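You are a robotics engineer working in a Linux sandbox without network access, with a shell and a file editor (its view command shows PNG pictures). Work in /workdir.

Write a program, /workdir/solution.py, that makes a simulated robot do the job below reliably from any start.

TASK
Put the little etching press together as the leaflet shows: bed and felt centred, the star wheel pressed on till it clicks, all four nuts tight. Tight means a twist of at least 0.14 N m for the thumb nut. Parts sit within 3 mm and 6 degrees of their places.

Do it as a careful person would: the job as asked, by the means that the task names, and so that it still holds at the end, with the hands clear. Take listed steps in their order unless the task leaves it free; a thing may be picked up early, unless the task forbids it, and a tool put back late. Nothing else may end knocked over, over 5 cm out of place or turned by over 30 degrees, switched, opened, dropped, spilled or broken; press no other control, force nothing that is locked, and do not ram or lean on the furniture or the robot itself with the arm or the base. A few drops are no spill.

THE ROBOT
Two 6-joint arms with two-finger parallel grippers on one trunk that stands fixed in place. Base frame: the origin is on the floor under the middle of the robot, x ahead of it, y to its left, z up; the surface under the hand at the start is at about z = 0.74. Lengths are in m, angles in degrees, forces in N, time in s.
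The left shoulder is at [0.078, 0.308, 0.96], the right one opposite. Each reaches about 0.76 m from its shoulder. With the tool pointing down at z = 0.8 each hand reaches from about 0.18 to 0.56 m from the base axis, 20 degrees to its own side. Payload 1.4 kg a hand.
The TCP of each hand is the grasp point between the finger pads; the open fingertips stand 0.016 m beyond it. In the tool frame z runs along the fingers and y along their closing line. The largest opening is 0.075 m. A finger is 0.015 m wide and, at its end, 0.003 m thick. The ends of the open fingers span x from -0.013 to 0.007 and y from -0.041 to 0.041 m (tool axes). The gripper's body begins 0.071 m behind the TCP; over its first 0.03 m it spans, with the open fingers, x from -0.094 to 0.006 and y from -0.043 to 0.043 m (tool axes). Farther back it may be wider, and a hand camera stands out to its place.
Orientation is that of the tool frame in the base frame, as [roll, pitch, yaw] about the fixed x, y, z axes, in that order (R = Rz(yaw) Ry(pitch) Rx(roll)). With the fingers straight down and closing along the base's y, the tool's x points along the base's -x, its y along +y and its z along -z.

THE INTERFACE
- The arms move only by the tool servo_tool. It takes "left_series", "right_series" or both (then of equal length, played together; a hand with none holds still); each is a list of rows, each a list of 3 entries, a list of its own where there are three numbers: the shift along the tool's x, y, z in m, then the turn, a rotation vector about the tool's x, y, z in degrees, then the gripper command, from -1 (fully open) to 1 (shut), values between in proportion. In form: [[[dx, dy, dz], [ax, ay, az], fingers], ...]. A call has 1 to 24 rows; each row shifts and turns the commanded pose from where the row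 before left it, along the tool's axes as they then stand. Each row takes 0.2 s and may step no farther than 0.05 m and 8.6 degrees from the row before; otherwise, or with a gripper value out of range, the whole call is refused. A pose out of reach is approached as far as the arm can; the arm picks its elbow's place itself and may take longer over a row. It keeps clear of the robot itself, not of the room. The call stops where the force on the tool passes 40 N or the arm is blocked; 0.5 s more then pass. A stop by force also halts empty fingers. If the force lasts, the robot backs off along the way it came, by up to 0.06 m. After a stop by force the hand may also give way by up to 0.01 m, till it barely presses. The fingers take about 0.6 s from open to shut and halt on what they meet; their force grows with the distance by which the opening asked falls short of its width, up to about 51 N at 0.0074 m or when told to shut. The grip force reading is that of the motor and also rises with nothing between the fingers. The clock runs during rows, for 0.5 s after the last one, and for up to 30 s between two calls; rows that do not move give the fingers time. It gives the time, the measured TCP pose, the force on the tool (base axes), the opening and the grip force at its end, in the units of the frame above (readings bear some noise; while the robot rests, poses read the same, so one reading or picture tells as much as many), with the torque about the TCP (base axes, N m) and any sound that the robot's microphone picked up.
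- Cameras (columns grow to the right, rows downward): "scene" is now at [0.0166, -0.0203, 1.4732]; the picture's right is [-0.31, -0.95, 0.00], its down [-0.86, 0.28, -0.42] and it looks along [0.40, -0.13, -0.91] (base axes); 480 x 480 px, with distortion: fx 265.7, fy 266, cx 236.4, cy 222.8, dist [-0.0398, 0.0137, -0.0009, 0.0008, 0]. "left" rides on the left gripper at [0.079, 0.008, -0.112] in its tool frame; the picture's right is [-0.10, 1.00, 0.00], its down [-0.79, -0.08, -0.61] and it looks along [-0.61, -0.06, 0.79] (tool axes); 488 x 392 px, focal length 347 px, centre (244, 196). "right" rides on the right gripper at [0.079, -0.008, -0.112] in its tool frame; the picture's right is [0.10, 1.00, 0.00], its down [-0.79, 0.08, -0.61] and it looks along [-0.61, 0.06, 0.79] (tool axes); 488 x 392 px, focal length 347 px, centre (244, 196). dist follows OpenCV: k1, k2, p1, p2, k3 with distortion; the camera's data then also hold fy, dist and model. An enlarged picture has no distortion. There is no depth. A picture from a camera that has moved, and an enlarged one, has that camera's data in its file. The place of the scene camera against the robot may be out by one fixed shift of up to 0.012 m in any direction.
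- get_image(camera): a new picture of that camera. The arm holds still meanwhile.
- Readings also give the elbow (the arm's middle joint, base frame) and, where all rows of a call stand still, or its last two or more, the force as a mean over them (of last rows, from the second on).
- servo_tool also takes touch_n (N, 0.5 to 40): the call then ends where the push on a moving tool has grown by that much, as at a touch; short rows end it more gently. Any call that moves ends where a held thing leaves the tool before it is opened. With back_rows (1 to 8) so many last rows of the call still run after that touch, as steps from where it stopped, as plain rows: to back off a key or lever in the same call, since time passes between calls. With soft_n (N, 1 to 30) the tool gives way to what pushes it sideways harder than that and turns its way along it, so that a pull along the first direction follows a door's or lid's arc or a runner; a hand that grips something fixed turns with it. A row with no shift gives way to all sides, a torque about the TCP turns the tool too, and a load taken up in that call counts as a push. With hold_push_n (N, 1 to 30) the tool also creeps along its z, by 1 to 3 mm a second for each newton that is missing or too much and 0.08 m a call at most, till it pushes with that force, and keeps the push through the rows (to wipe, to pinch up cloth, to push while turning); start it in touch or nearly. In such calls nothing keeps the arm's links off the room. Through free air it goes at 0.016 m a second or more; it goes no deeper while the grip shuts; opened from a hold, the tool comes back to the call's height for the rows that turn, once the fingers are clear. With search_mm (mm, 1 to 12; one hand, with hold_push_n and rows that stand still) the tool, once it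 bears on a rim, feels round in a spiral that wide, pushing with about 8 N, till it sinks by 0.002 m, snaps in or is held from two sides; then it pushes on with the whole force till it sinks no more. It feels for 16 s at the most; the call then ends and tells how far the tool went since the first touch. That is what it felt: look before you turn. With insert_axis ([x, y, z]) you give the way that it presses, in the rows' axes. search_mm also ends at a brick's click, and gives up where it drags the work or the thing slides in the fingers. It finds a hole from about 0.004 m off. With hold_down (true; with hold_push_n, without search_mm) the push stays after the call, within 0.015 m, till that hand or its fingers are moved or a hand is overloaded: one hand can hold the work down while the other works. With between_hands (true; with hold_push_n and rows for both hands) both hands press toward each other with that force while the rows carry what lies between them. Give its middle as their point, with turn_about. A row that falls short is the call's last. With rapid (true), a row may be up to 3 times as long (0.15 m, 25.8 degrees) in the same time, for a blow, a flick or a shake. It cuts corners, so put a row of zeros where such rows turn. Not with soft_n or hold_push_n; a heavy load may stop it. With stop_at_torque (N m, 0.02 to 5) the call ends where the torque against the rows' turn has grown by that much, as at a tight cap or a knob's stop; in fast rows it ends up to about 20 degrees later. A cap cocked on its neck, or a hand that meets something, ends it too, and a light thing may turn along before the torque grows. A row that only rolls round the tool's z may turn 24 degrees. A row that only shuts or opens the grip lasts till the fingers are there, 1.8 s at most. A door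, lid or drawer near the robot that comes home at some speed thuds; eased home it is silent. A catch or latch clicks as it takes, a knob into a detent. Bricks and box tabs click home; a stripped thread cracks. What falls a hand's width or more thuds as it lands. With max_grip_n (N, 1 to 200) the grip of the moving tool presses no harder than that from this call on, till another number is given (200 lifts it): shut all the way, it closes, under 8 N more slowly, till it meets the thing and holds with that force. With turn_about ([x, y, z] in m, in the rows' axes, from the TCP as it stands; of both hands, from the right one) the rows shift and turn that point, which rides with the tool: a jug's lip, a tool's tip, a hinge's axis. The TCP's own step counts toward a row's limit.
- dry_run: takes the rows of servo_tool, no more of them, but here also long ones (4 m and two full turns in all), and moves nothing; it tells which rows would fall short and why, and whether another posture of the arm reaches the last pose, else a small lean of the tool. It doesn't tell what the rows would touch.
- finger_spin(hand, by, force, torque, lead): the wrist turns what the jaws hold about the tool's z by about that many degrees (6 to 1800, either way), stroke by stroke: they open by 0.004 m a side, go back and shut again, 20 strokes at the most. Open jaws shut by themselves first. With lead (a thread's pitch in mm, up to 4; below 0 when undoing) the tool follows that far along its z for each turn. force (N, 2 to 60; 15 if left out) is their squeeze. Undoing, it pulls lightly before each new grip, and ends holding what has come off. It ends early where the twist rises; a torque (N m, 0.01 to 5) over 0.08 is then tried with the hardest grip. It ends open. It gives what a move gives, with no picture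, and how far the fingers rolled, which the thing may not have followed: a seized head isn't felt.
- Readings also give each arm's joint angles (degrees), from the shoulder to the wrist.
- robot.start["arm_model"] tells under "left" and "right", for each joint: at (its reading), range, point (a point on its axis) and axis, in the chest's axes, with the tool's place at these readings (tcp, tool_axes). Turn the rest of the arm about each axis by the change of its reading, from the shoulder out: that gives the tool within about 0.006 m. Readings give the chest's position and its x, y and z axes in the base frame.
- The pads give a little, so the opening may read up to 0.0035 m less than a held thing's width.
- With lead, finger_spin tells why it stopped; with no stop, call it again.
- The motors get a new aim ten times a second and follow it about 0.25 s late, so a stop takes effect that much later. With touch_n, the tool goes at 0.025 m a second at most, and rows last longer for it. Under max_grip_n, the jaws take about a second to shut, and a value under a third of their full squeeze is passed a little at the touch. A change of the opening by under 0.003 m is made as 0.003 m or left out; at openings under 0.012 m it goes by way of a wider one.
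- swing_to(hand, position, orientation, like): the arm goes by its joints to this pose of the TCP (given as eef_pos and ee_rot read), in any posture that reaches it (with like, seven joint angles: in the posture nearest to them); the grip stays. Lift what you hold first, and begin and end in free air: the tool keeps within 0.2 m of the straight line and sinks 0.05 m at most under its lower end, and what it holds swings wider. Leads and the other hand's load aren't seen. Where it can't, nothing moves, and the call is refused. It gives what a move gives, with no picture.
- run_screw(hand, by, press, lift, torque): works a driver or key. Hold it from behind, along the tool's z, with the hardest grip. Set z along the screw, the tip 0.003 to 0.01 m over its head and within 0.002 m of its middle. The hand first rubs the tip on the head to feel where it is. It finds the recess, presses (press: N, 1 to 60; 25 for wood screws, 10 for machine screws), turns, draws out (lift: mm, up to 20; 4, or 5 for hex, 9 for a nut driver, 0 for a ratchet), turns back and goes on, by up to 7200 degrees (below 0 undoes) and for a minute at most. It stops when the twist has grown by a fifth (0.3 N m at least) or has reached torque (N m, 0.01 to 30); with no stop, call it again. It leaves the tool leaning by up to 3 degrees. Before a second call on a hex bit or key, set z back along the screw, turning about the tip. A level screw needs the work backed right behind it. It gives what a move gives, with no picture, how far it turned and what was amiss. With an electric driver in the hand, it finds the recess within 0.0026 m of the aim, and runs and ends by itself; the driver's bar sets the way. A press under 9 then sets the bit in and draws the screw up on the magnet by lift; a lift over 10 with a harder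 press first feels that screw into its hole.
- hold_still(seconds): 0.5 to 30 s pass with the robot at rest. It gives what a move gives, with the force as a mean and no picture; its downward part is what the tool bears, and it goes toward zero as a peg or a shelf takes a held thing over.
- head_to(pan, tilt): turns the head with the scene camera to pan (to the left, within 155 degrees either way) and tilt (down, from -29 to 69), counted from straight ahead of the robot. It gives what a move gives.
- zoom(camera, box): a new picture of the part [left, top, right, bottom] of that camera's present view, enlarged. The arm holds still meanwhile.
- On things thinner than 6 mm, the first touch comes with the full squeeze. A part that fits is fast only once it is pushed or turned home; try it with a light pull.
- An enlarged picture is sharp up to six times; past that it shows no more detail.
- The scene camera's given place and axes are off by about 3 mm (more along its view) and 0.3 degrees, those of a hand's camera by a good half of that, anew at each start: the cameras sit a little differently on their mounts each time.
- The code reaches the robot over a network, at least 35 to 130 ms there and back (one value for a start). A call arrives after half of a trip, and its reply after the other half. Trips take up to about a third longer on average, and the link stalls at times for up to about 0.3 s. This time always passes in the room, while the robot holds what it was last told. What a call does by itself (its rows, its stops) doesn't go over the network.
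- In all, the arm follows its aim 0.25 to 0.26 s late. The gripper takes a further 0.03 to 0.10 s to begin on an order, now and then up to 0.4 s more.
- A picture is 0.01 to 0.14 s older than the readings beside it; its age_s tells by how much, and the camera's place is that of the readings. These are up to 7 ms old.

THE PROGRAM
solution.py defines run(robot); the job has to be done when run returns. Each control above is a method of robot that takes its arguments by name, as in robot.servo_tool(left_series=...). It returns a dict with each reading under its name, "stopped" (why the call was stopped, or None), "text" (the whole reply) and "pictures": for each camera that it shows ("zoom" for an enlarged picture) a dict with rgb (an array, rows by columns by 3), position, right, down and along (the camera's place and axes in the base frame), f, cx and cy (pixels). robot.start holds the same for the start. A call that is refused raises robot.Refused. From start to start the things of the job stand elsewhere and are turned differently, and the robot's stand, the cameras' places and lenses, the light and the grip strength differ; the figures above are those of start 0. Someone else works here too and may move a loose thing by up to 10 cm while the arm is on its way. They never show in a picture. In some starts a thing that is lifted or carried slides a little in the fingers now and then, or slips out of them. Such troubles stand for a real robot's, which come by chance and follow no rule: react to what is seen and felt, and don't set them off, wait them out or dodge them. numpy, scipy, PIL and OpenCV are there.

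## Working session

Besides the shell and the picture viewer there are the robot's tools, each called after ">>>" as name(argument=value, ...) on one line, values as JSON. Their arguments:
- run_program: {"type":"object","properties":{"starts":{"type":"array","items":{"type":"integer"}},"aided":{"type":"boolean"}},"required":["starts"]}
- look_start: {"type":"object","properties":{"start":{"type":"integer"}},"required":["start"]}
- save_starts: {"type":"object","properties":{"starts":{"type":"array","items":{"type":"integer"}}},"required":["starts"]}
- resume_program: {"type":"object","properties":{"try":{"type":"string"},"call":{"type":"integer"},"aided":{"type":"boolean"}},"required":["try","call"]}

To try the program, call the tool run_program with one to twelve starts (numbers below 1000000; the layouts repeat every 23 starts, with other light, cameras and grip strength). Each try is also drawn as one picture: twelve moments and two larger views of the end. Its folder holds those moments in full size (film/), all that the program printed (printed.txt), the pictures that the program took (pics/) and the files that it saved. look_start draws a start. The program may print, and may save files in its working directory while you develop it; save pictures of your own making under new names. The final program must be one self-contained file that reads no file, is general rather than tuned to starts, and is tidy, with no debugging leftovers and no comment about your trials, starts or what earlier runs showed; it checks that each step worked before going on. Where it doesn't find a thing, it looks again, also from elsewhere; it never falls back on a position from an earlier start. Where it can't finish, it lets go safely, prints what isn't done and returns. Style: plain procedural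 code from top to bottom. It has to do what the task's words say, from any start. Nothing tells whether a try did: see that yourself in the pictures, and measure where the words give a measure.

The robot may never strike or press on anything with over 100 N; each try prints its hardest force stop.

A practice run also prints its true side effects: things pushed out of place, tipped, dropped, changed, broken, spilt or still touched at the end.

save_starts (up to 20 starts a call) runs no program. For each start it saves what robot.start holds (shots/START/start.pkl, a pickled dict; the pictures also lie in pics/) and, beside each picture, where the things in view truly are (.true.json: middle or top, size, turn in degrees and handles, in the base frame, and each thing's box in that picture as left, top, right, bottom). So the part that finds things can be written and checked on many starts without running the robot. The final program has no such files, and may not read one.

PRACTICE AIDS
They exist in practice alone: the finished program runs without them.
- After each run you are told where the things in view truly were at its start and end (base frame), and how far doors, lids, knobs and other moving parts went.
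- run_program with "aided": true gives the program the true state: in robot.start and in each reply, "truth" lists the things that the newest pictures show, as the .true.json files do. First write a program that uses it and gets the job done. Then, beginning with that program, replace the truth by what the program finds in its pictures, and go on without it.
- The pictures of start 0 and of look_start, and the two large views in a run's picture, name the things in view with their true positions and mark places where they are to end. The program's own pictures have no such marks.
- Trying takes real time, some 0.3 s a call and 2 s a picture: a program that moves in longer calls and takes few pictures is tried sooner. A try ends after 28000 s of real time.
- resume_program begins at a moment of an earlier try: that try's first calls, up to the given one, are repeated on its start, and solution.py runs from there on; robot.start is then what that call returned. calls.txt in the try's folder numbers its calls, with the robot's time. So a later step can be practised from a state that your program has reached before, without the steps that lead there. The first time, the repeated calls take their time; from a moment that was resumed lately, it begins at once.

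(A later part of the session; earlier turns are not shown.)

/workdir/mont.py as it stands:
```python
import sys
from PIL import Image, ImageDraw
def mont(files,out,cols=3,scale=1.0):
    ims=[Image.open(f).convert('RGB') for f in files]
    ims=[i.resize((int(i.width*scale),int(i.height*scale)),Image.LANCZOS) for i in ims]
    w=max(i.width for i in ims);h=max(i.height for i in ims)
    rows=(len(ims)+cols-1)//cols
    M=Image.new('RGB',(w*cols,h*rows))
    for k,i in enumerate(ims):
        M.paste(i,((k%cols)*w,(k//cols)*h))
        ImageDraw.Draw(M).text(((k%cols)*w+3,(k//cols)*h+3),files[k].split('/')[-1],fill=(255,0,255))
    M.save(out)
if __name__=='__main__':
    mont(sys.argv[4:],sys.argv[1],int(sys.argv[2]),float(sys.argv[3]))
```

```bash
cd /workdir; grep -E "^\[(31[6-9]|32[0-9]|33[0-9]|409|41[0-9]) " runs/030_start0/printed.txt | cut -c1-190; python3 mont.py /tmp/m.png 3 0.8 runs/030_start0/v_0320* runs/030_start0/v_0321* runs/030_start0/v_0334* runs/030_start0/v_0335* runs/030_start0/v_0410* runs/030_start0/v_0411*
```

```text
[316 t585]    see right base True 0.71 n477 s2.4 [-0.8  1.2 -0.1  0.1 -0.  -0.3] 
[316 t585]    see right cheek False 0.00 n0  
[316 t585]    see right cheek True 0.81 n191 s2.9 [-0.3  1.6 -1.9  0.1  0.1  0. ] 
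[316 t585]    see right drive True 0.66 n116 s2.6 [  3.    1.    1.9  -2.2 -11.7  -7.1] 
[316 t585]    see right wheel True 0.72 n341 s0.9 [ 0.   0.   0.  -0.1 -0.   0.1] 
[317 t585]    see scene base True 0.75 n444 s3.1 [-1.2 -0.2  2.4 -0.3 -0.2  0.1] 
[317 t585]    see scene cheek True 0.85 n97 s1.5 [ 1.6  0.3 -4.4 -0.1  0.1 -0. ] 
[317 t585]    see scene cheek True 0.81 n353 s1.8 [ 1.  -0.3 -0.5  0.1 -0.   0. ] 
[317 t585]    see scene drive True 0.81 n118 s1.8 [-3.  -2.3 -1.5 -3.9 -0.3  2.8] 
[317 t585]    see scene wheel True 0.78 n250 s1.8 [ 0.7 -0.7 -0.8  0.2  0.2  0.2] 
[317 t585] measure True wheel miss [-0.7 15.8  1.   0.2  0.  -0.2] in hand [  13.    1.   24.  -54. -131.   19.] 
[318 t589] arrive [-0.2  1.  -0.1  0.   0.2  0.1] lead [ 0.15 -0.31 -0.07 -0.13 -1.19  0.54] 
[318 t589] line_up miss [-0.2 16.5 -0.   0.   0.   0.1] 
[319 t591]   STOP servo_tool stopped in row 6 (right hand): touch
[319 t591]    slide right miss [ 0.4 11.5  1.3  0.2 -0.1  0.2] F [-0.4 -1.4 -0.8]
[320 t591]    see right base True 0.72 n466 s1.1 [ 0.4  0.2 -0.6 -0.1 -0.1 -0. ] 
[320 t591]    see right cheek False 0.00 n0  
[320 t591]    see right cheek True 0.84 n192 s2.9 [-0.2  1.4 -1.3  0.1  0.1 -0.1] 
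[320 t591]    see right drive True 0.66 n108 s1.6 [-0.7  2.9 -3.7 -2.2 -0.5  0.7] 
[320 t591]    see right wheel True 0.71 n339 s0.3 [-0.  -0.   0.2 -0.1 -0.   0.1] 
[321 t591]    see scene base True 0.75 n461 s3.6 [-0.9 -0.3  1.9 -0.4 -0.1  0. ] 
[321 t591]    see scene cheek True 0.84 n124 s1.3 [ 0.1  0.7 -0.2 -0.1 -0.  -0. ] 
[321 t591]    see scene cheek True 0.81 n349 s1.4 [ 1.3 -0.3 -1.1 -0.  -0.1  0. ] 
[321 t591]    see scene drive True 0.83 n120 s1.1 [ 1.8 -1.9  0.9  1.8  0.4 -0.9] 
[321 t591]    see scene wheel True 0.76 n243 s1.9 [ 0.9 -0.8 -1.6  0.2  0.4  0.1] 
[321 t591] measure True wheel miss [ 1.4 10.2  1.2  0.1  0.   0.2] in hand [  13.    1.   24.  -54. -131.   19.] 
[321 t591] lower False drop 0.0 miss [ 1.4 10.2  1.2  0.1  0.   0.2] 
[322 t594]    slide right miss [-1.9  0.1 -1.7 -0.1  0.2  0.3] F [-1.3  1.2  1.5]
[323 t596] arrive [ 1.9 -0.8  4.1  1.2  0.  -0.3] lead [-0.28 -0.36 -0.62  0.77 -2.41  0.08] 
[324 t596]    see right base True 0.73 n529 s2.2 [-0.1  0.3  1.  -0.  -0.1 -0.2] 
[324 t596]    see right cheek False 0.00 n0  
[324 t596]    see right cheek True 0.84 n153 s1.6 [-0.1  0.8 -1.1  0.  -0.  -0.1] 
[324 t596]    see right drive True 0.64 n122 s2.0 [-1.3  0.2  3.1  0.8 -5.3  0.1] 
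[324 t596]    see right wheel True 0.79 n332 s0.6 [ 0.   0.   0.1 -0.1 -0.1 -0. ] 
[325 t596]    see scene base True 0.75 n425 s3.0 [-1.7 -0.   2.5 -0.3 -0.1  0.1] 
[325 t596]    see scene cheek True 0.86 n56 s1.2 [ 1.6  0.3 -3.8 -0.  -0.1 -0.1] 
[325 t596]    see scene cheek True 0.82 n341 s1.4 [ 1.1 -0.3 -1.1  0.  -0.1  0.1] 
[325 t596]    see scene drive True 0.79 n122 s1.0 [ 0.3 -0.3 -0.7 -0.3 -0.5  0.1] 
[325 t596]    see scene wheel True 0.77 n248 s1.9 [ 0.2 -0.3 -1.7  0.2  0.3  0.1] 
[325 t596] measure True wheel miss [ 2.7 20.9  5.6  1.3  0.  -0.4] in hand [  13.    1.   24.  -54. -131.   19.] 
[326 t600] arrive [ 0.5  1.   0.3  0.4  0.2 -0.1] lead [-0.22 -0.25 -0.71  0.77 -2.6   0.2 ] 
[327 t600]    see right base True 0.71 n479 s0.9 [ 0.  -0.2 -0.  -0.  -0.1  0. ] 
[327 t600]    see right cheek False 0.00 n0  
[327 t600]    see right cheek True 0.84 n184 s1.9 [-0.1  0.9 -1.2  0.1  0.1 -0. ] 
[327 t600]    see right drive True 0.68 n135 s1.6 [ 0.   0.2  0.2  0.   0.  -0.3] 
[327 t600]    see right wheel True 0.73 n339 s0.8 [ 0.  -0.1  0.2 -0.1 -0.1 -0. ] 
[328 t600]    see scene base True 0.76 n439 s3.0 [-1.5 -0.1  2.6 -0.3 -0.1  0. ] 
[328 t600]    see scene cheek True 0.85 n71 s1.1 [ 3.3  0.1 -7.2 -0.  -0.1  0. ] 
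[328 t600]    see scene cheek True 0.82 n347 s1.2 [ 0.7 -0.1 -0.4  0.  -0.1  0. ] 
[328 t600]    see scene drive True 0.82 n120 s1.0 [ 0.4 -0.2 -1.  -0.3 -0.3  0.1] 
[328 t600]    see scene wheel True 0.80 n254 s2.0 [-0.  -0.4 -0.8  0.2  0.4  0. ] 
[328 t600] measure True wheel miss [ 1.  16.1  0.6  0.3  0.   0. ] in hand [  13.    1.   24.  -54. -131.   19.] 
[329 t603] arrive [-1.9  1.  -0.3  0.   0.3 -0.1] lead [-0.13 -0.37 -0.39  0.48 -2.63  0.42] 
[330 t605] arrive [ 0.8 -1.2  1.2 -0.2 -0.   0. ] lead [-0.22 -0.48 -0.52  0.81 -2.54  0.28] 
[331 t607] arrive [ 1.1  0.6 -0.5 -0.2  0.1  0.1] lead [-0.12 -0.42 -0.69  0.87 -2.46  0.4 ] 
[332 t610] arrive [0.2 0.2 0.9 0.  0.  0.1] lead [-0.09 -0.48 -0.75  1.04 -2.47  0.36] 
[332 t610] line_up miss [ 0.1 15.7  0.9  0.   0.   0.1] 
[333 t611]   STOP servo_tool stopped in row 6 (right hand): touch
[333 t611]    slide right miss [ 1.  11.6  1.1  0.2 -0.2  0.3] F [-0.1 -0.7 -0.6]
[334 t611]    see right base True 0.73 n476 s0.9 [ 0.1  0.  -0.1 -0.1 -0.1  0.1] 
[334 t611]    see right cheek False 0.00 n0  
[334 t611]    see right cheek True 0.84 n195 s2.2 [-0.1  1.  -0.9  0.1  0.1 -0.1] 
[334 t611]    see right drive True 0.64 n110 s0.9 [ 0.   0.7 -0.8 -0.  -0.  -0.1] 
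[334 t611]    see right wheel True 0.69 n335 s0.6 [ 0.  -0.1  0.5 -0.  -0.2 -0. ] 
[335 t611]    see scene base True 0.75 n461 s3.2 [-1.5 -0.   2.6 -0.4 -0.1  0. ] 
[335 t611]    see scene cheek True 0.84 n123 s0.8 [-0.2  0.3  0.1 -0.  -0.   0. ] 
[335 t611]    see scene cheek True 0.81 n338 s1.4 [ 1.1 -0.2 -1.2 -0.  -0.1  0.1] 
[335 t611]    see scene drive True 0.82 n120 s0.9 [ 0.7 -0.2 -1.4 -0.2 -0.1  0.1] 
[335 t611]    see scene wheel True 0.75 n247 s2.0 [-0.  -0.4 -0.7  0.2  0.5 -0. ] 
[335 t611] measure True wheel miss [ 1.1 10.4  1.   0.1  0.   0.4] in hand [  13.    1.   24.  -54. -131.   19.] 
[335 t611] lower False drop 0.0 miss [ 1.1 10.4  1.   0.1  0.   0.4] 
[336 t614]    slide right miss [-2.2 -0.3 -1.3 -0.   0.1  0.3] F [-1.7  1.8  1. ]
[339 t626]    see left base True 0.69 n244 s2.9 [ 1.9 -1.6  3.3 -0.2 -0.1  0.7] 
[339 t626]    see left cheek False 0.00 n0  
[339 t626]    see left cheek True 0.81 n453 s1.0 [-1.6  0.4  2.6 -0.1  0.1 -0. ] 
[339 t626]    see left drive True 0.80 n125 s1.9 [-3.6  0.9  4.3 -1.5  0.5 -0.3] 
[339 t626]    see left wheel True 0.80 n267 s3.5 [ 1.4  0.5  2.3 -0.1  0.1  0.6] 
[339 t626] measure True wheel miss [-1.1 21.2 -2.1 -0.1  0.   0.7] in hand [  13.    1.   24.  -54. -131.   19.] 
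[409 t727]   STOP servo_tool stopped in row 11 (right hand): touch
[409 t727]    slide right miss [ 0.3  1.3  1.8 -0.5  0.   0.1] F [-1.4 -0.6  0.9]
[410 t727]    see right base True 0.72 n468 s1.4 [ 0.2 -0.6  0.  -0.1  0.   0.1] 
[410 t727]    see right cheek False 0.00 n0  
[410 t727]    see right cheek True 0.83 n205 s1.3 [-0.   0.5 -0.5  0.1  0.1 -0.1] 
[410 t727]    see right drive True 0.76 n73 s2.6 [ 2.2 -1.5 -5.1 -8.3  1.2 -3.8] 
[410 t727]    see right wheel True 0.64 n335 s0.8 [ 0.  -0.3  0.8  0.  -0.1 -0. ] 
[411 t727]    see scene base True 0.75 n491 s2.0 [-0.9  0.   1.7 -0.2 -0.  -0.1] 
[411 t727]    see scene cheek True 0.84 n199 s1.1 [-0.8  0.2  2.2  0.  -0.  -0.1] 
[411 t727]    see scene cheek True 0.82 n349 s0.9 [ 1.5 -0.3 -2.7 -0.  -0.1  0. ] 
[411 t727]    see scene drive True 0.84 n102 s1.1 [ 1.7 -0.4 -2.1  0.5  1.1 -0.2] 
[411 t727]    see scene wheel True 0.74 n236 s1.8 [ 0.9 -0.3 -2.1  0.2  0.5 -0. ] 
[411 t727] measure True wheel miss [-0.2  0.1  0.7 -0.6  0.   0.2] in hand [  12.    1.   24.  -54. -131.   19.] 
[411 t727] lower True drop 0.0 miss [-0.2  0.1  0.7 -0.6  0.   0.2] 
[412 t731] push_in None (12,) F [ -1.35 -13.58   5.1 ] T [0.09 0.02 0.23] miss [-0.5 -2.3  0.7 -0.2  0.   0. ] 
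[413 t731]    see right base True 0.74 n429 s0.5 [-0.9  1.9  0.1 -0.  -0.   0.3] 
[413 t731]    see right cheek False 0.00 n0  
[413 t731]    see right cheek True 0.83 n206 s1.6 [-0.1  0.7 -0.7  0.1  0.1 -0.1] 
[413 t731]    see right drive True 0.80 n72 s0.7 [ 0.   0.1 -0.3 -0.4  0.6 -0. ] 
[413 t731]    see right wheel True 0.65 n335 s0.8 [-0.1 -0.2  0.8 -0.1 -0.1  0. ] 
[414 t731]    see scene base True 0.75 n522 s2.2 [-0.6 -2.1  2.4 -0.3 -0.  -0.3] 
[414 t731]    see scene cheek True 0.84 n221 s0.9 [-1.5  0.4  3.8  0.  -0.  -0. ] 
[414 t731]    see scene cheek True 0.81 n389 s1.1 [-0.4  0.1 -0.  -0.   0.1  0. ] 
[414 t731]    see scene drive True 0.83 n104 s0.6 [ 1.1 -0.1 -1.7  0.1 -0.1 -0. ] 
[414 t731]    see scene wheel True 0.73 n216 s4.2 [ 1.  -2.3 -1.3  0.1  0.4 -0.3] 
[414 t731] measure True wheel miss [-0.  -1.5  0.2 -0.2  0.   0.1] in hand [  13.    1.   23.  -54. -131.   19.] 
[415 t734] push_in None (18,) F [ -2.18 -18.97   6.43] T [ 0.09 -0.02  0.23] miss [-0.8 -1.5  0.1 -0.2  0.   0.1] 
[416 t734]    see right base True 0.72 n434 s2.5 [-0.5  1.2  0.4  0.  -0.   0.3] 
[416 t734]    see right cheek False 0.00 n0  
[416 t734]    see right cheek True 0.83 n197 s2.4 [ 0.   1.2 -1.3 -0.   0.1 -0.1] 
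[416 t734]    see right drive True 0.79 n72 s1.2 [ 0.1  0.5 -0.4 -0.2  2.4  0.1] 
[416 t734]    see right wheel True 0.64 n333 s0.5 [ 0.  -0.1  0.5 -0.  -0.1  0. ] 
[417 t734]    see scene base True 0.75 n506 s2.3 [-1.3 -0.2  2.4 -0.2 -0.  -0. ] 
[417 t734]    see scene cheek True 0.84 n220 s0.7 [-1.5  0.1  3.6  0.  -0.  -0. ] 
[417 t734]    see scene cheek True 0.81 n387 s1.2 [-0.2 -0.2 -0.2 -0.   0.1  0. ] 
[417 t734]    see scene drive True 0.84 n103 s0.7 [ 0.9 -0.2 -1.4  0.2 -0.3 -0.1] 
[417 t734]    see scene wheel True 0.72 n234 s2.1 [ 0.5 -0.9 -1.2  0.2  0.4 -0.1] 
[417 t734] measure True wheel miss [-0.4 -0.7  0.7 -0.1  0.   0.3] in hand [  13.    1.   23.  -54. -131.   19.] 
[418 t738]   TEXT servo_tool heard: snap
[418 t738] push_in None (24,) F [ -2.22 -24.86   9.02] T [0.06 0.06 0.32] miss [-0.7 -2.   0.1 -0.1  0.   0.3] 
[419 t738]    see right base True 0.72 n439 s1.8 [-0.1  0.8 -0.  -0.1 -0.1  0.1] 
[419 t738]    see right cheek False 0.00 n0  
[419 t738]    see right cheek True 0.83 n197 s2.5 [ 0.1  1.2 -1.3 -0.   0.1 -0. ] 
[419 t738]    see right drive True 0.76 n69 s1.2 [ 0.1  0.7 -0.6 -0.   0.4  0. ] 
[419 t738]    see right wheel True 0.63 n334 s0.5 [-0.1 -0.1  0.4 -0.  -0.   0.2] 
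```

View /tmp/m.png

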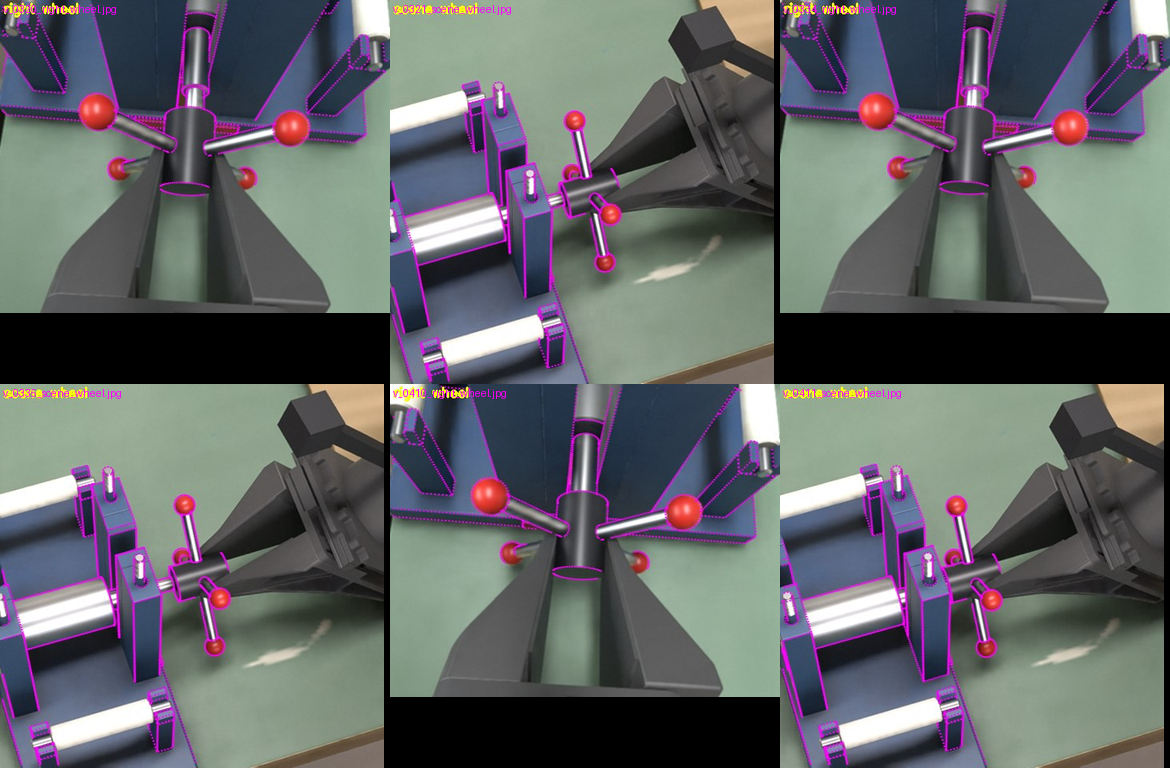

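```bash
cd /workdir; cat src/55_find.py
```

```text
# ---------------------------------------------------------------- finding things

# Colours as the logarithms of red over green and of blue over green, with the table's colour as the anchor.
TINTS = dict(green=[(-0.14, -0.14), (-0.14, -0.25)], wood=[(0.15, -0.25), (0.22, -0.33)],
             blue=[(-0.25, 0.3), (-0.15, 0.2)], red=[(1.1, -0.15), (0.85, -0.1)], brown=[(0.47, -0.22)],
             brass=[(0.26, -0.62), (0.4, -0.9), (0.05, -0.55)], grey=[(0, 0.03), (0.03, -0.04)])
TINT_NAMES = list(TINTS) + ['white', 'black']
LOOKS = dict(base='blue', cheek='blue brass', bed='brown', bridge='red', felt='white', guide='white grey',
             drive='grey white', top='black grey', wheel='black grey white red', block='brass', nut='brass')

# The ways that a part may lie: a turn about x, then about y.
RESTS = dict(base=[(0, 0)], cheek=[(0, 0), (90, 0), (0, 90), (180, 0)], bed=[(0, 0), (90, 0)], felt=[(0, 0)],
             wheel=[(0, 0)], drive=[(0, 0)], top=[(0, 0), (90, 0)], guide=[(0, 0)], bridge=[(0, 0), (90, 0)],
             block=[(0, 0), (180, 0), (90, 0), (0, 90)], nut=[(0, 0), (180, 0), (90, 15)])


def rests(kind):
    return [turn(X, a) @ turn(Y, b) for a, b in RESTS[kind]]


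def tints(view):
    """The name (as an index) of each pixel's colour."""
    light = np.log(view.smooth + 4)
    colour = np.stack([light[..., 0] - light[..., 1], light[..., 2] - light[..., 1], light.mean(2)], -1)
    greenish = (colour[..., 0] < -0.07) & (colour[..., 1] < -0.04)
    if greenish.mean() > 0.03:
        colour -= np.median(colour[greenish], axis=0) - [-0.14, -0.14, 0]
    else:
        colour[..., 2] -= np.median(colour[..., 2])
    index = np.argmin([np.min([(colour[..., 0] - a) ** 2 + (colour[..., 1] - b) ** 2 for a, b in samples], axis=0)
                       for samples in TINTS.values()], axis=0)
    name = TINT_NAMES.index
    index[(index == name('grey')) & (colour[..., 2] > 0.2)] = name('white')
    index[(index == name('grey')) & (colour[..., 2] < -0.5)] = name('black')
    index[(index == name('wood')) & (view.smooth[..., 1] > 228)] = name('brass')
    return index


def tinted(view, names):
    if not hasattr(view, 'tints'):
        view.tints = tints(view)
    return np.isin(view.tints, [TINT_NAMES.index(name) for name in names.split()]).astype(np.uint8)


def on_plane(view, uv, height):
    """The points at a height that pixels show."""
    C = where(view.camera)
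    rays = np.c_[(np.atleast_2d(uv) - view.centre) / view.f, np.ones(len(np.atleast_2d(uv)))] @ C[:3, :3].T
    return spot(C) + rays * (height - C[2, 3]) / np.minimum(rays[:, 2:], -0.05)


def ground(points):
    """The height of the table or board under each point."""
    height = np.full(points.shape[:-1], TABLE)
    for board in world.boards:
        local = apply(inverse(where(board)), points)
        height[(np.abs(local[..., :2]) < board.shape.high[:2]).all(-1)] = TABLE + BOARD
    return height


def inside_table(points):
    """How far points are inside the table's rim."""
    return -(points[..., :2] @ world.table[:, :2].T + world.table[:, 2]).max(-1)


def grounded(shape, T):
    """The pose T let down (or lifted) until the shape touches the table or a board."""
    points = apply(T, shape.probes)
    return shift(-(points[..., 2] - ground(points)).min(-1)[..., None] * Z) @ T


def silhouette(solids, T, view, low=(0, 0), size=None, scale=1.0):
    """The mask of convex solids at T in a view, or in a scaled cut of it."""
    mask = np.zeros((view.size if size is None else size)[::-1], np.uint8)
    M = inverse(where(view.camera)) @ T
    for corners in solids:
        uv = ((pixels(view, apply(M, corners)) - low) * scale - 0.5).clip(-4000, 8000)
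        cv2.fillConvexPoly(mask, cv2.convexHull((uv * 8).astype(np.int32)), 1, shift=3)
    return mask


def blobs(mask, least):
    """The boxes (corner, size) and areas of the mask's patches of at least so many pixels."""
    count, labels, stats, _ = cv2.connectedComponentsWithStats(mask)
    return [(stats[i, :2], stats[i, 2:4], labels == i) for i in range(1, count) if stats[i, 4] >= least]


def guesses(kind, view, mask, corner, size):
    """Ratings and poses in which a part's outline matches the mask within a box: a few for each way to lie."""
    shape = SHAPES[kind]
    middle = (shape.low + shape.high) / 2
    ways = rests(kind) + [turn(X, a) for a in (25, 50) if kind == 'nut']
    yaws = turn(Z, np.arange(0, 360, 10))
    poses = np.concatenate([yaws @ way for way in ways]) @ shift(-middle)
    for _ in range(2):
        centres = spot(poses, middle)
        places = on_plane(view, np.tile(corner + size / 2, (len(poses), 1)), np.maximum(centres[:, 2:], TABLE))
        poses = grounded(shape, shift(places - centres) @ poses)
    uv = pixels(view, apply(inverse(where(view.camera)) @ poses, shape.corners))
    half = np.abs(uv - corner - size / 2).max() + 6
    scale = min(1.0, 36 / half)
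    low, span = corner + size / 2 - half, np.full(2, int(2 * half * scale))
    pad = np.ceil(np.maximum(size - 0.7 * np.ptp(uv, axis=1).min(0), 12) * scale / 2).astype(int)
    cut = cv2.warpAffine(cv2.blur(mask.astype(np.float32), (int(1 / scale) | 1,) * 2),
                         np.c_[np.eye(2) * scale, pad - (low - 0.5) * scale - 0.5], tuple((span + 2 * pad).tolist()))
    chosen = []
    for group in poses.reshape(len(ways), -1, 4, 4):
        rated = []
        for T in group:
            inside = silhouette(shape.solids, T, view, low, span, scale).astype(np.float32)
            band = cv2.dilate(inside, np.ones((5, 5))) - inside
            match = cv2.matchTemplate(cut, inside / (inside.sum() + 1) - 0.8 * band / (band.sum() + 1), cv2.TM_CCORR)
            _, rating, _, at = cv2.minMaxLoc(match)
            there = on_plane(view, corner + size / 2 + (at - pad) / scale, spot(T, middle)[2])[0]
            rated.append((rating, shift(there - spot(T, middle)) @ T))
        kept = []
        for rating, T in sorted(rated, key=lambda pair: -pair[0])[:16]:
            if len(kept) < 3 and not any(alike(kind, T, B, 6, 14) for _, B in kept):
                kept.append((rating, grounded(shape, T)))
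        chosen += kept
    chosen.sort(key=lambda pair: -pair[0])
    return [pair for pair in chosen if pair[0] > max(0.3, chosen[0][0] - 0.2)]


def twins(kind, A, B):
    """The poses that look the same as A; round parts are spun to come as near as they can to B."""
    if kind in ('guide', 'top', 'drive', 'nut'):
        flips = np.array([A] if kind in ('drive', 'nut') else [A, A @ turn(Z, 180)])
        spins = flips[:, None] @ (turn(Z, np.arange(0, 360, 30)) if kind == 'nut' else turn(Y, np.arange(0, 360, 2)))
        fits = (spins[..., :3, :3] * B[:3, :3]).sum((-1, -2))
        return spins[np.arange(len(flips)), fits.argmax(1)]
    turns = turn(Z, [0, 90, 180, 270] if kind == 'wheel' else [0, 180])
    if kind in ('bed', 'felt', 'bridge'):
        turns = np.concatenate([turns, turns @ turn(X, 180)])
    return A @ turns


def nearest_twin(kind, A, B):
    options = twins(kind, A, B)
    return options[(options[:, :3, :3] * B[:3, :3]).sum((1, 2)).argmax()]


def alike(kind, A, B, mm, degrees):
    miss = between(nearest_twin(kind, A, B), B)
    return norm(miss[:3]) < mm and norm(miss[3:]) < degrees


def colour_share(part, T, view):
    """How much of the visible outline of a part at T has the part's colours."""
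    uv = pixels(view, apply(inverse(where(view.camera)) @ T, part.shape.corners))
    low, high = uv.min(0).clip(0, view.size - 1).astype(int), uv.max(0).clip(1, view.size).astype(int)
    size = np.maximum(high - low, 1)
    inside = silhouette(part.shape.solids, T, view, low, size)
    for shape, B, _ in screens(part, view)[len(world.boards):]:
        if not in_sight(apply(T, part.shape.probes), spot(where(view.camera)), [(shape, B, 1.0)]).all():
            inside &= 1 - silhouette(shape.solids, B, view, low, size)
    mask = tinted(view, LOOKS[part.kind])[low[1]:low[1] + size[1], low[0]:low[0] + size[0]]
    return (mask & inside).sum() / (inside.sum() + 1)


def lying(kind, T):
    """The nearest pose in which a part lies flat, and how many degrees that is away."""
    if kind in ('guide', 'top', 'drive') and abs(T[2, 1]) < 0.7:
        ups = [T[:3, :3].T @ unit(Z - T[:3, 1] * T[2, 1])]
    else:
        ups = [A[:3, :3].T @ Z for rest in rests(kind) for A in twins(kind, rest, T)]
    tilt = min((swing(T[:3, :3] @ up, Z) for up in ups), key=norm)
    return grounded(SHAPES[kind], nudge(T, np.r_[0, 0, 0, tilt])), norm(tilt)


def identify(part, view, poses):
    """The best fit of a part from these poses; it lies flat unless a tilt fits clearly better."""
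    best = Record(quality=0.0)
    things = screens(part, view)
    raised_by = SLEEPER / 2 * (part.kind in ('bed', 'felt', 'bridge'))
    for flat in (True, False):
        for T in [T for T in poses if not flat or lying(part.kind, T)[1] < 1][:8 if part.shape.radius < 45 else 3]:
            depth = np.r_[unit(spot(T) - spot(where(view.camera))), 0, 0, 0]
            H = depth @ sway(view.camera, spot(T))
            sigmas = six((2, 1 + raised_by), (0.5, 5)) if flat else six((2, 3), (12, 6))
            cov = np.outer(depth, depth) * (H @ world.cov @ H) + np.diag(sigmas ** 2)
            found = fit(part.shape, shift(raised_by * Z) @ T, cov, view, things, 2)
            if found.score and found.score > best.quality:
                share = min(1, colour_share(part, found.T, view) / 0.8)
                found.quality, found.flat = (found.score - 0.04 * (not flat)) * np.sqrt(share), flat
                best = max(best, found, key=lambda f: f.quality)
        if best.quality > 0.76:
            break
    return best


def register(part, view, found):
    """Take a part to lie where it was found."""
    eye, T = spot(where(view.camera)), found.T
    raised_by = SLEEPER / 2 * (part.kind in ('bed', 'felt', 'bridge'))
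    for _ in range(2):
        resting = lying(part.kind, T)[0] if found.flat else grounded(part.shape, T)
        way = spot(T) - eye
        T = shift(way * (resting[2, 3] + raised_by - T[2, 3]) / way[2]) @ T
    restart(part, T, six(2, 1.5))
    part.found = True
    again = try_fit(part, view)
    restart(part, T, six((30, 0.3 + raised_by if found.flat else 3), 10))
    if again.score:
        learn(part, view, again)
    if found.flat:
        assume(part, lying(part.kind, part.T)[0], six(1e3, (0.05 if part is world.base else 0.3, 1e3)))


def unexplained(view, names):
    """The pixels of these colours that no known thing accounts for."""
    mask = tinted(view, names)
    known = [(part.shape.solids, where(part)) for part in world.parts if part.found]
    for solids, T in known + [([thing.footprint], np.eye(4)) for thing in world.fixtures]:
        if (apply(inverse(where(view.camera)) @ T, np.concatenate(solids))[:, 2] > 10).all():
            mask &= 1 - cv2.dilate(silhouette(solids, T, view), np.ones((3, 3), np.uint8))
    return mask


def leads(view, kinds):
    """For each patch of the colours of these kinds and each kind, the guesses; the most promising come first."""
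    mask = unexplained(view, LOOKS[kinds[0]])
    result = []
    for corner, size, patch in blobs(opened(cv2.morphologyEx(mask, cv2.MORPH_CLOSE, np.ones((3, 3))), 3), 60):
        place = on_plane(view, corner + size / 2, TABLE + 10)[0]
        per_mm = view.f / norm(place - spot(where(view.camera)))
        for kind in kinds:
            extent = np.sort(SHAPES[kind].high - SHAPES[kind].low) * per_mm
            big_enough = patch.sum() > (0.08 if kind == 'wheel' else 0.2) * extent[1:].prod()
            if big_enough and size.max() < extent[2] * 3 + 60 * per_mm and inside_table(place) > -12:
                result.append((kind, guesses(kind, view, mask, corner, size)))
    return sorted((lead for lead in result if lead[1]), key=lambda lead: -lead[1][0][0])


def search(view, parts, least=0.58):
    """Find as many as possible of these parts in a view."""
    for colours in dict.fromkeys(LOOKS.values()):
        wanted = [part for part in parts if not part.found and LOOKS[part.kind] == colours]
        while wanted:
            examples, finds = {part.kind: part for part in wanted}, []
            for kind, rated in leads(view, list(examples)):
                if len(examples) > 1 or sum(found.quality > 0.7 for _, found in finds) < len(wanted):
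                    finds.append((kind, identify(examples[kind], view, [T for _, T in rated])))
            for kind, found in sorted(finds, key=lambda pair: -pair[1].quality):
                free = [part for part in wanted if part.kind == kind and not part.found]
                if free and found.quality > least and not any(
                        part.found and norm(spot(where(part)) - spot(found.T)) < 14 for part in wanted):
                    register(free[0], view, found)
                    free[0].quality = found.quality
            wanted = [part for part in wanted if not part.found] if any(part.found for part in wanted) else []


def mosaic(tiles, f=1200):
    """One view made of enlarged views from the same place, matched in brightness."""
    spans = np.array([[-tile.centre * f / tile.f, (tile.size - tile.centre) * f / tile.f] for tile in tiles])
    low = np.floor(spans[:, 0].min(0))
    rgb = np.zeros((*np.ceil(spans[:, 1].max(0) - low).astype(int)[::-1], 3), np.uint8)
    for tile, (a, b) in zip(tiles, spans - low):
        i, j = np.ceil(a + 2).astype(int), np.floor(b - 2).astype(int)
        M = np.c_[np.eye(2) * f / tile.f, a - i + 0.5 * f / tile.f - 0.5]
        new = cv2.warpAffine(tile.rgb, M, tuple((j - i).tolist()), flags=cv2.INTER_CUBIC).astype(np.float32)
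        old = rgb[i[1]:j[1], i[0]:j[0]]
        shared = (old.min(2) > 20) & (old.max(2) < 240) & (new.max(2) < 240)
        gain = np.median(old[shared] / np.maximum(new[shared], 1)) if shared.sum() > 200 else 1
        old[:] = (new * gain).clip(0, 255)
    return make_view(tiles[0].camera, rgb, f, -low)


def panorama(points):
    """A sharp view from the head of all the area that the points span."""
    camera = world.scene
    uv = plain_pixels(camera, points).clip(0, camera.size - 1)
    cells = np.unique(((uv - uv.min(0)) // 88).astype(int), axis=0) * 88 + uv.min(0)
    cells = cells[np.argsort(norm(cells + 44 - uv.mean(0)))]
    return mosaic([zoom(camera, corner - 4, corner + 92) for corner in cells])


def hull_on_plane(view, patch, height):
    contours = cv2.findContours(patch.astype(np.uint8), cv2.RETR_EXTERNAL, cv2.CHAIN_APPROX_SIMPLE)[0]
    corners = cv2.approxPolyDP(cv2.convexHull(np.concatenate(contours)), 1.5, True)[:, 0] + 0.5
    return on_plane(view, corners, height)


def opened(mask, size):
    return cv2.morphologyEx(mask, cv2.MORPH_OPEN, np.ones((size, size), np.uint8))


def map_table(view):
    """Find the table's rim and the boards on it."""
    top = sum(patch for _, _, patch in blobs(opened(tinted(view, 'green'), 7), 30000))
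    world.rim = hull_on_plane(view, top, TABLE)
    world.table = ConvexHull(world.rim[:, :2]).equations
    world.boards = []
    for _, _, patch in blobs(opened(tinted(view, 'wood'), 7), 20000):
        centre, sides, yaw = cv2.minAreaRect(hull_on_plane(view, patch, TABLE + BOARD)[:, :2].astype(np.float32))
        if inside_table(np.array(centre)) > min(sides) / 2 > 40:
            T, tries = shift([*centre, TABLE]) @ turn(Z, yaw), []
            for a, b in np.round(np.array(sides) / 10) * 5 + list(itertools.product((0, -5, 5), repeat=2)):
                shape = make_shape([box(-a, a, -b, b, 0, BOARD)], 4)
                found = fit(shape, T, np.diag(six((4, 1), (0.05, 1)) ** 2), view, screens(None, view))
                tries.append((found.score, Record(shape=shape, T=found.T if found.score > 0.35 else T, on=None)))
            board = max(tries, key=lambda pair: pair[0])[1]
            board.T = shift([*spot(board.T)[:2], TABLE]) @ turn(Z, np.arctan2(board.T[1, 0], board.T[0, 0]) / RAD)
            world.boards.append(board)


def map_clutter(view, names, least):
    """Take all large things of these colours that stand on the table, and are no parts, as obstacles."""
    mask = unexplained(view, names) & cv2.erode(silhouette([world.rim], np.eye(4), view), np.ones((21, 21)))
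    for shape, T, _ in screens(None, view)[-8:]:
        mask &= 1 - cv2.dilate(silhouette(shape.solids, T, view), np.ones((41, 41)))
    for board in world.boards:
        mask &= 1 - silhouette(board.shape.solids, where(board), view)
    for _, _, patch in blobs(opened(cv2.morphologyEx(mask, cv2.MORPH_CLOSE, np.ones((5, 5))), 11), 4000):
        rim = hull_on_plane(view, patch, TABLE)
        area = cv2.contourArea(rim[:, :2].astype(np.float32))
        if area > least and inside_table(rim).max() > 80:
            shape = make_shape([prism(rim[:, :2], TABLE, TABLE + min(0.004 * area, 280))], 50)
            world.fixtures.append(Record(shape=shape, T=np.eye(4), on=None, found=True, footprint=rim))
```

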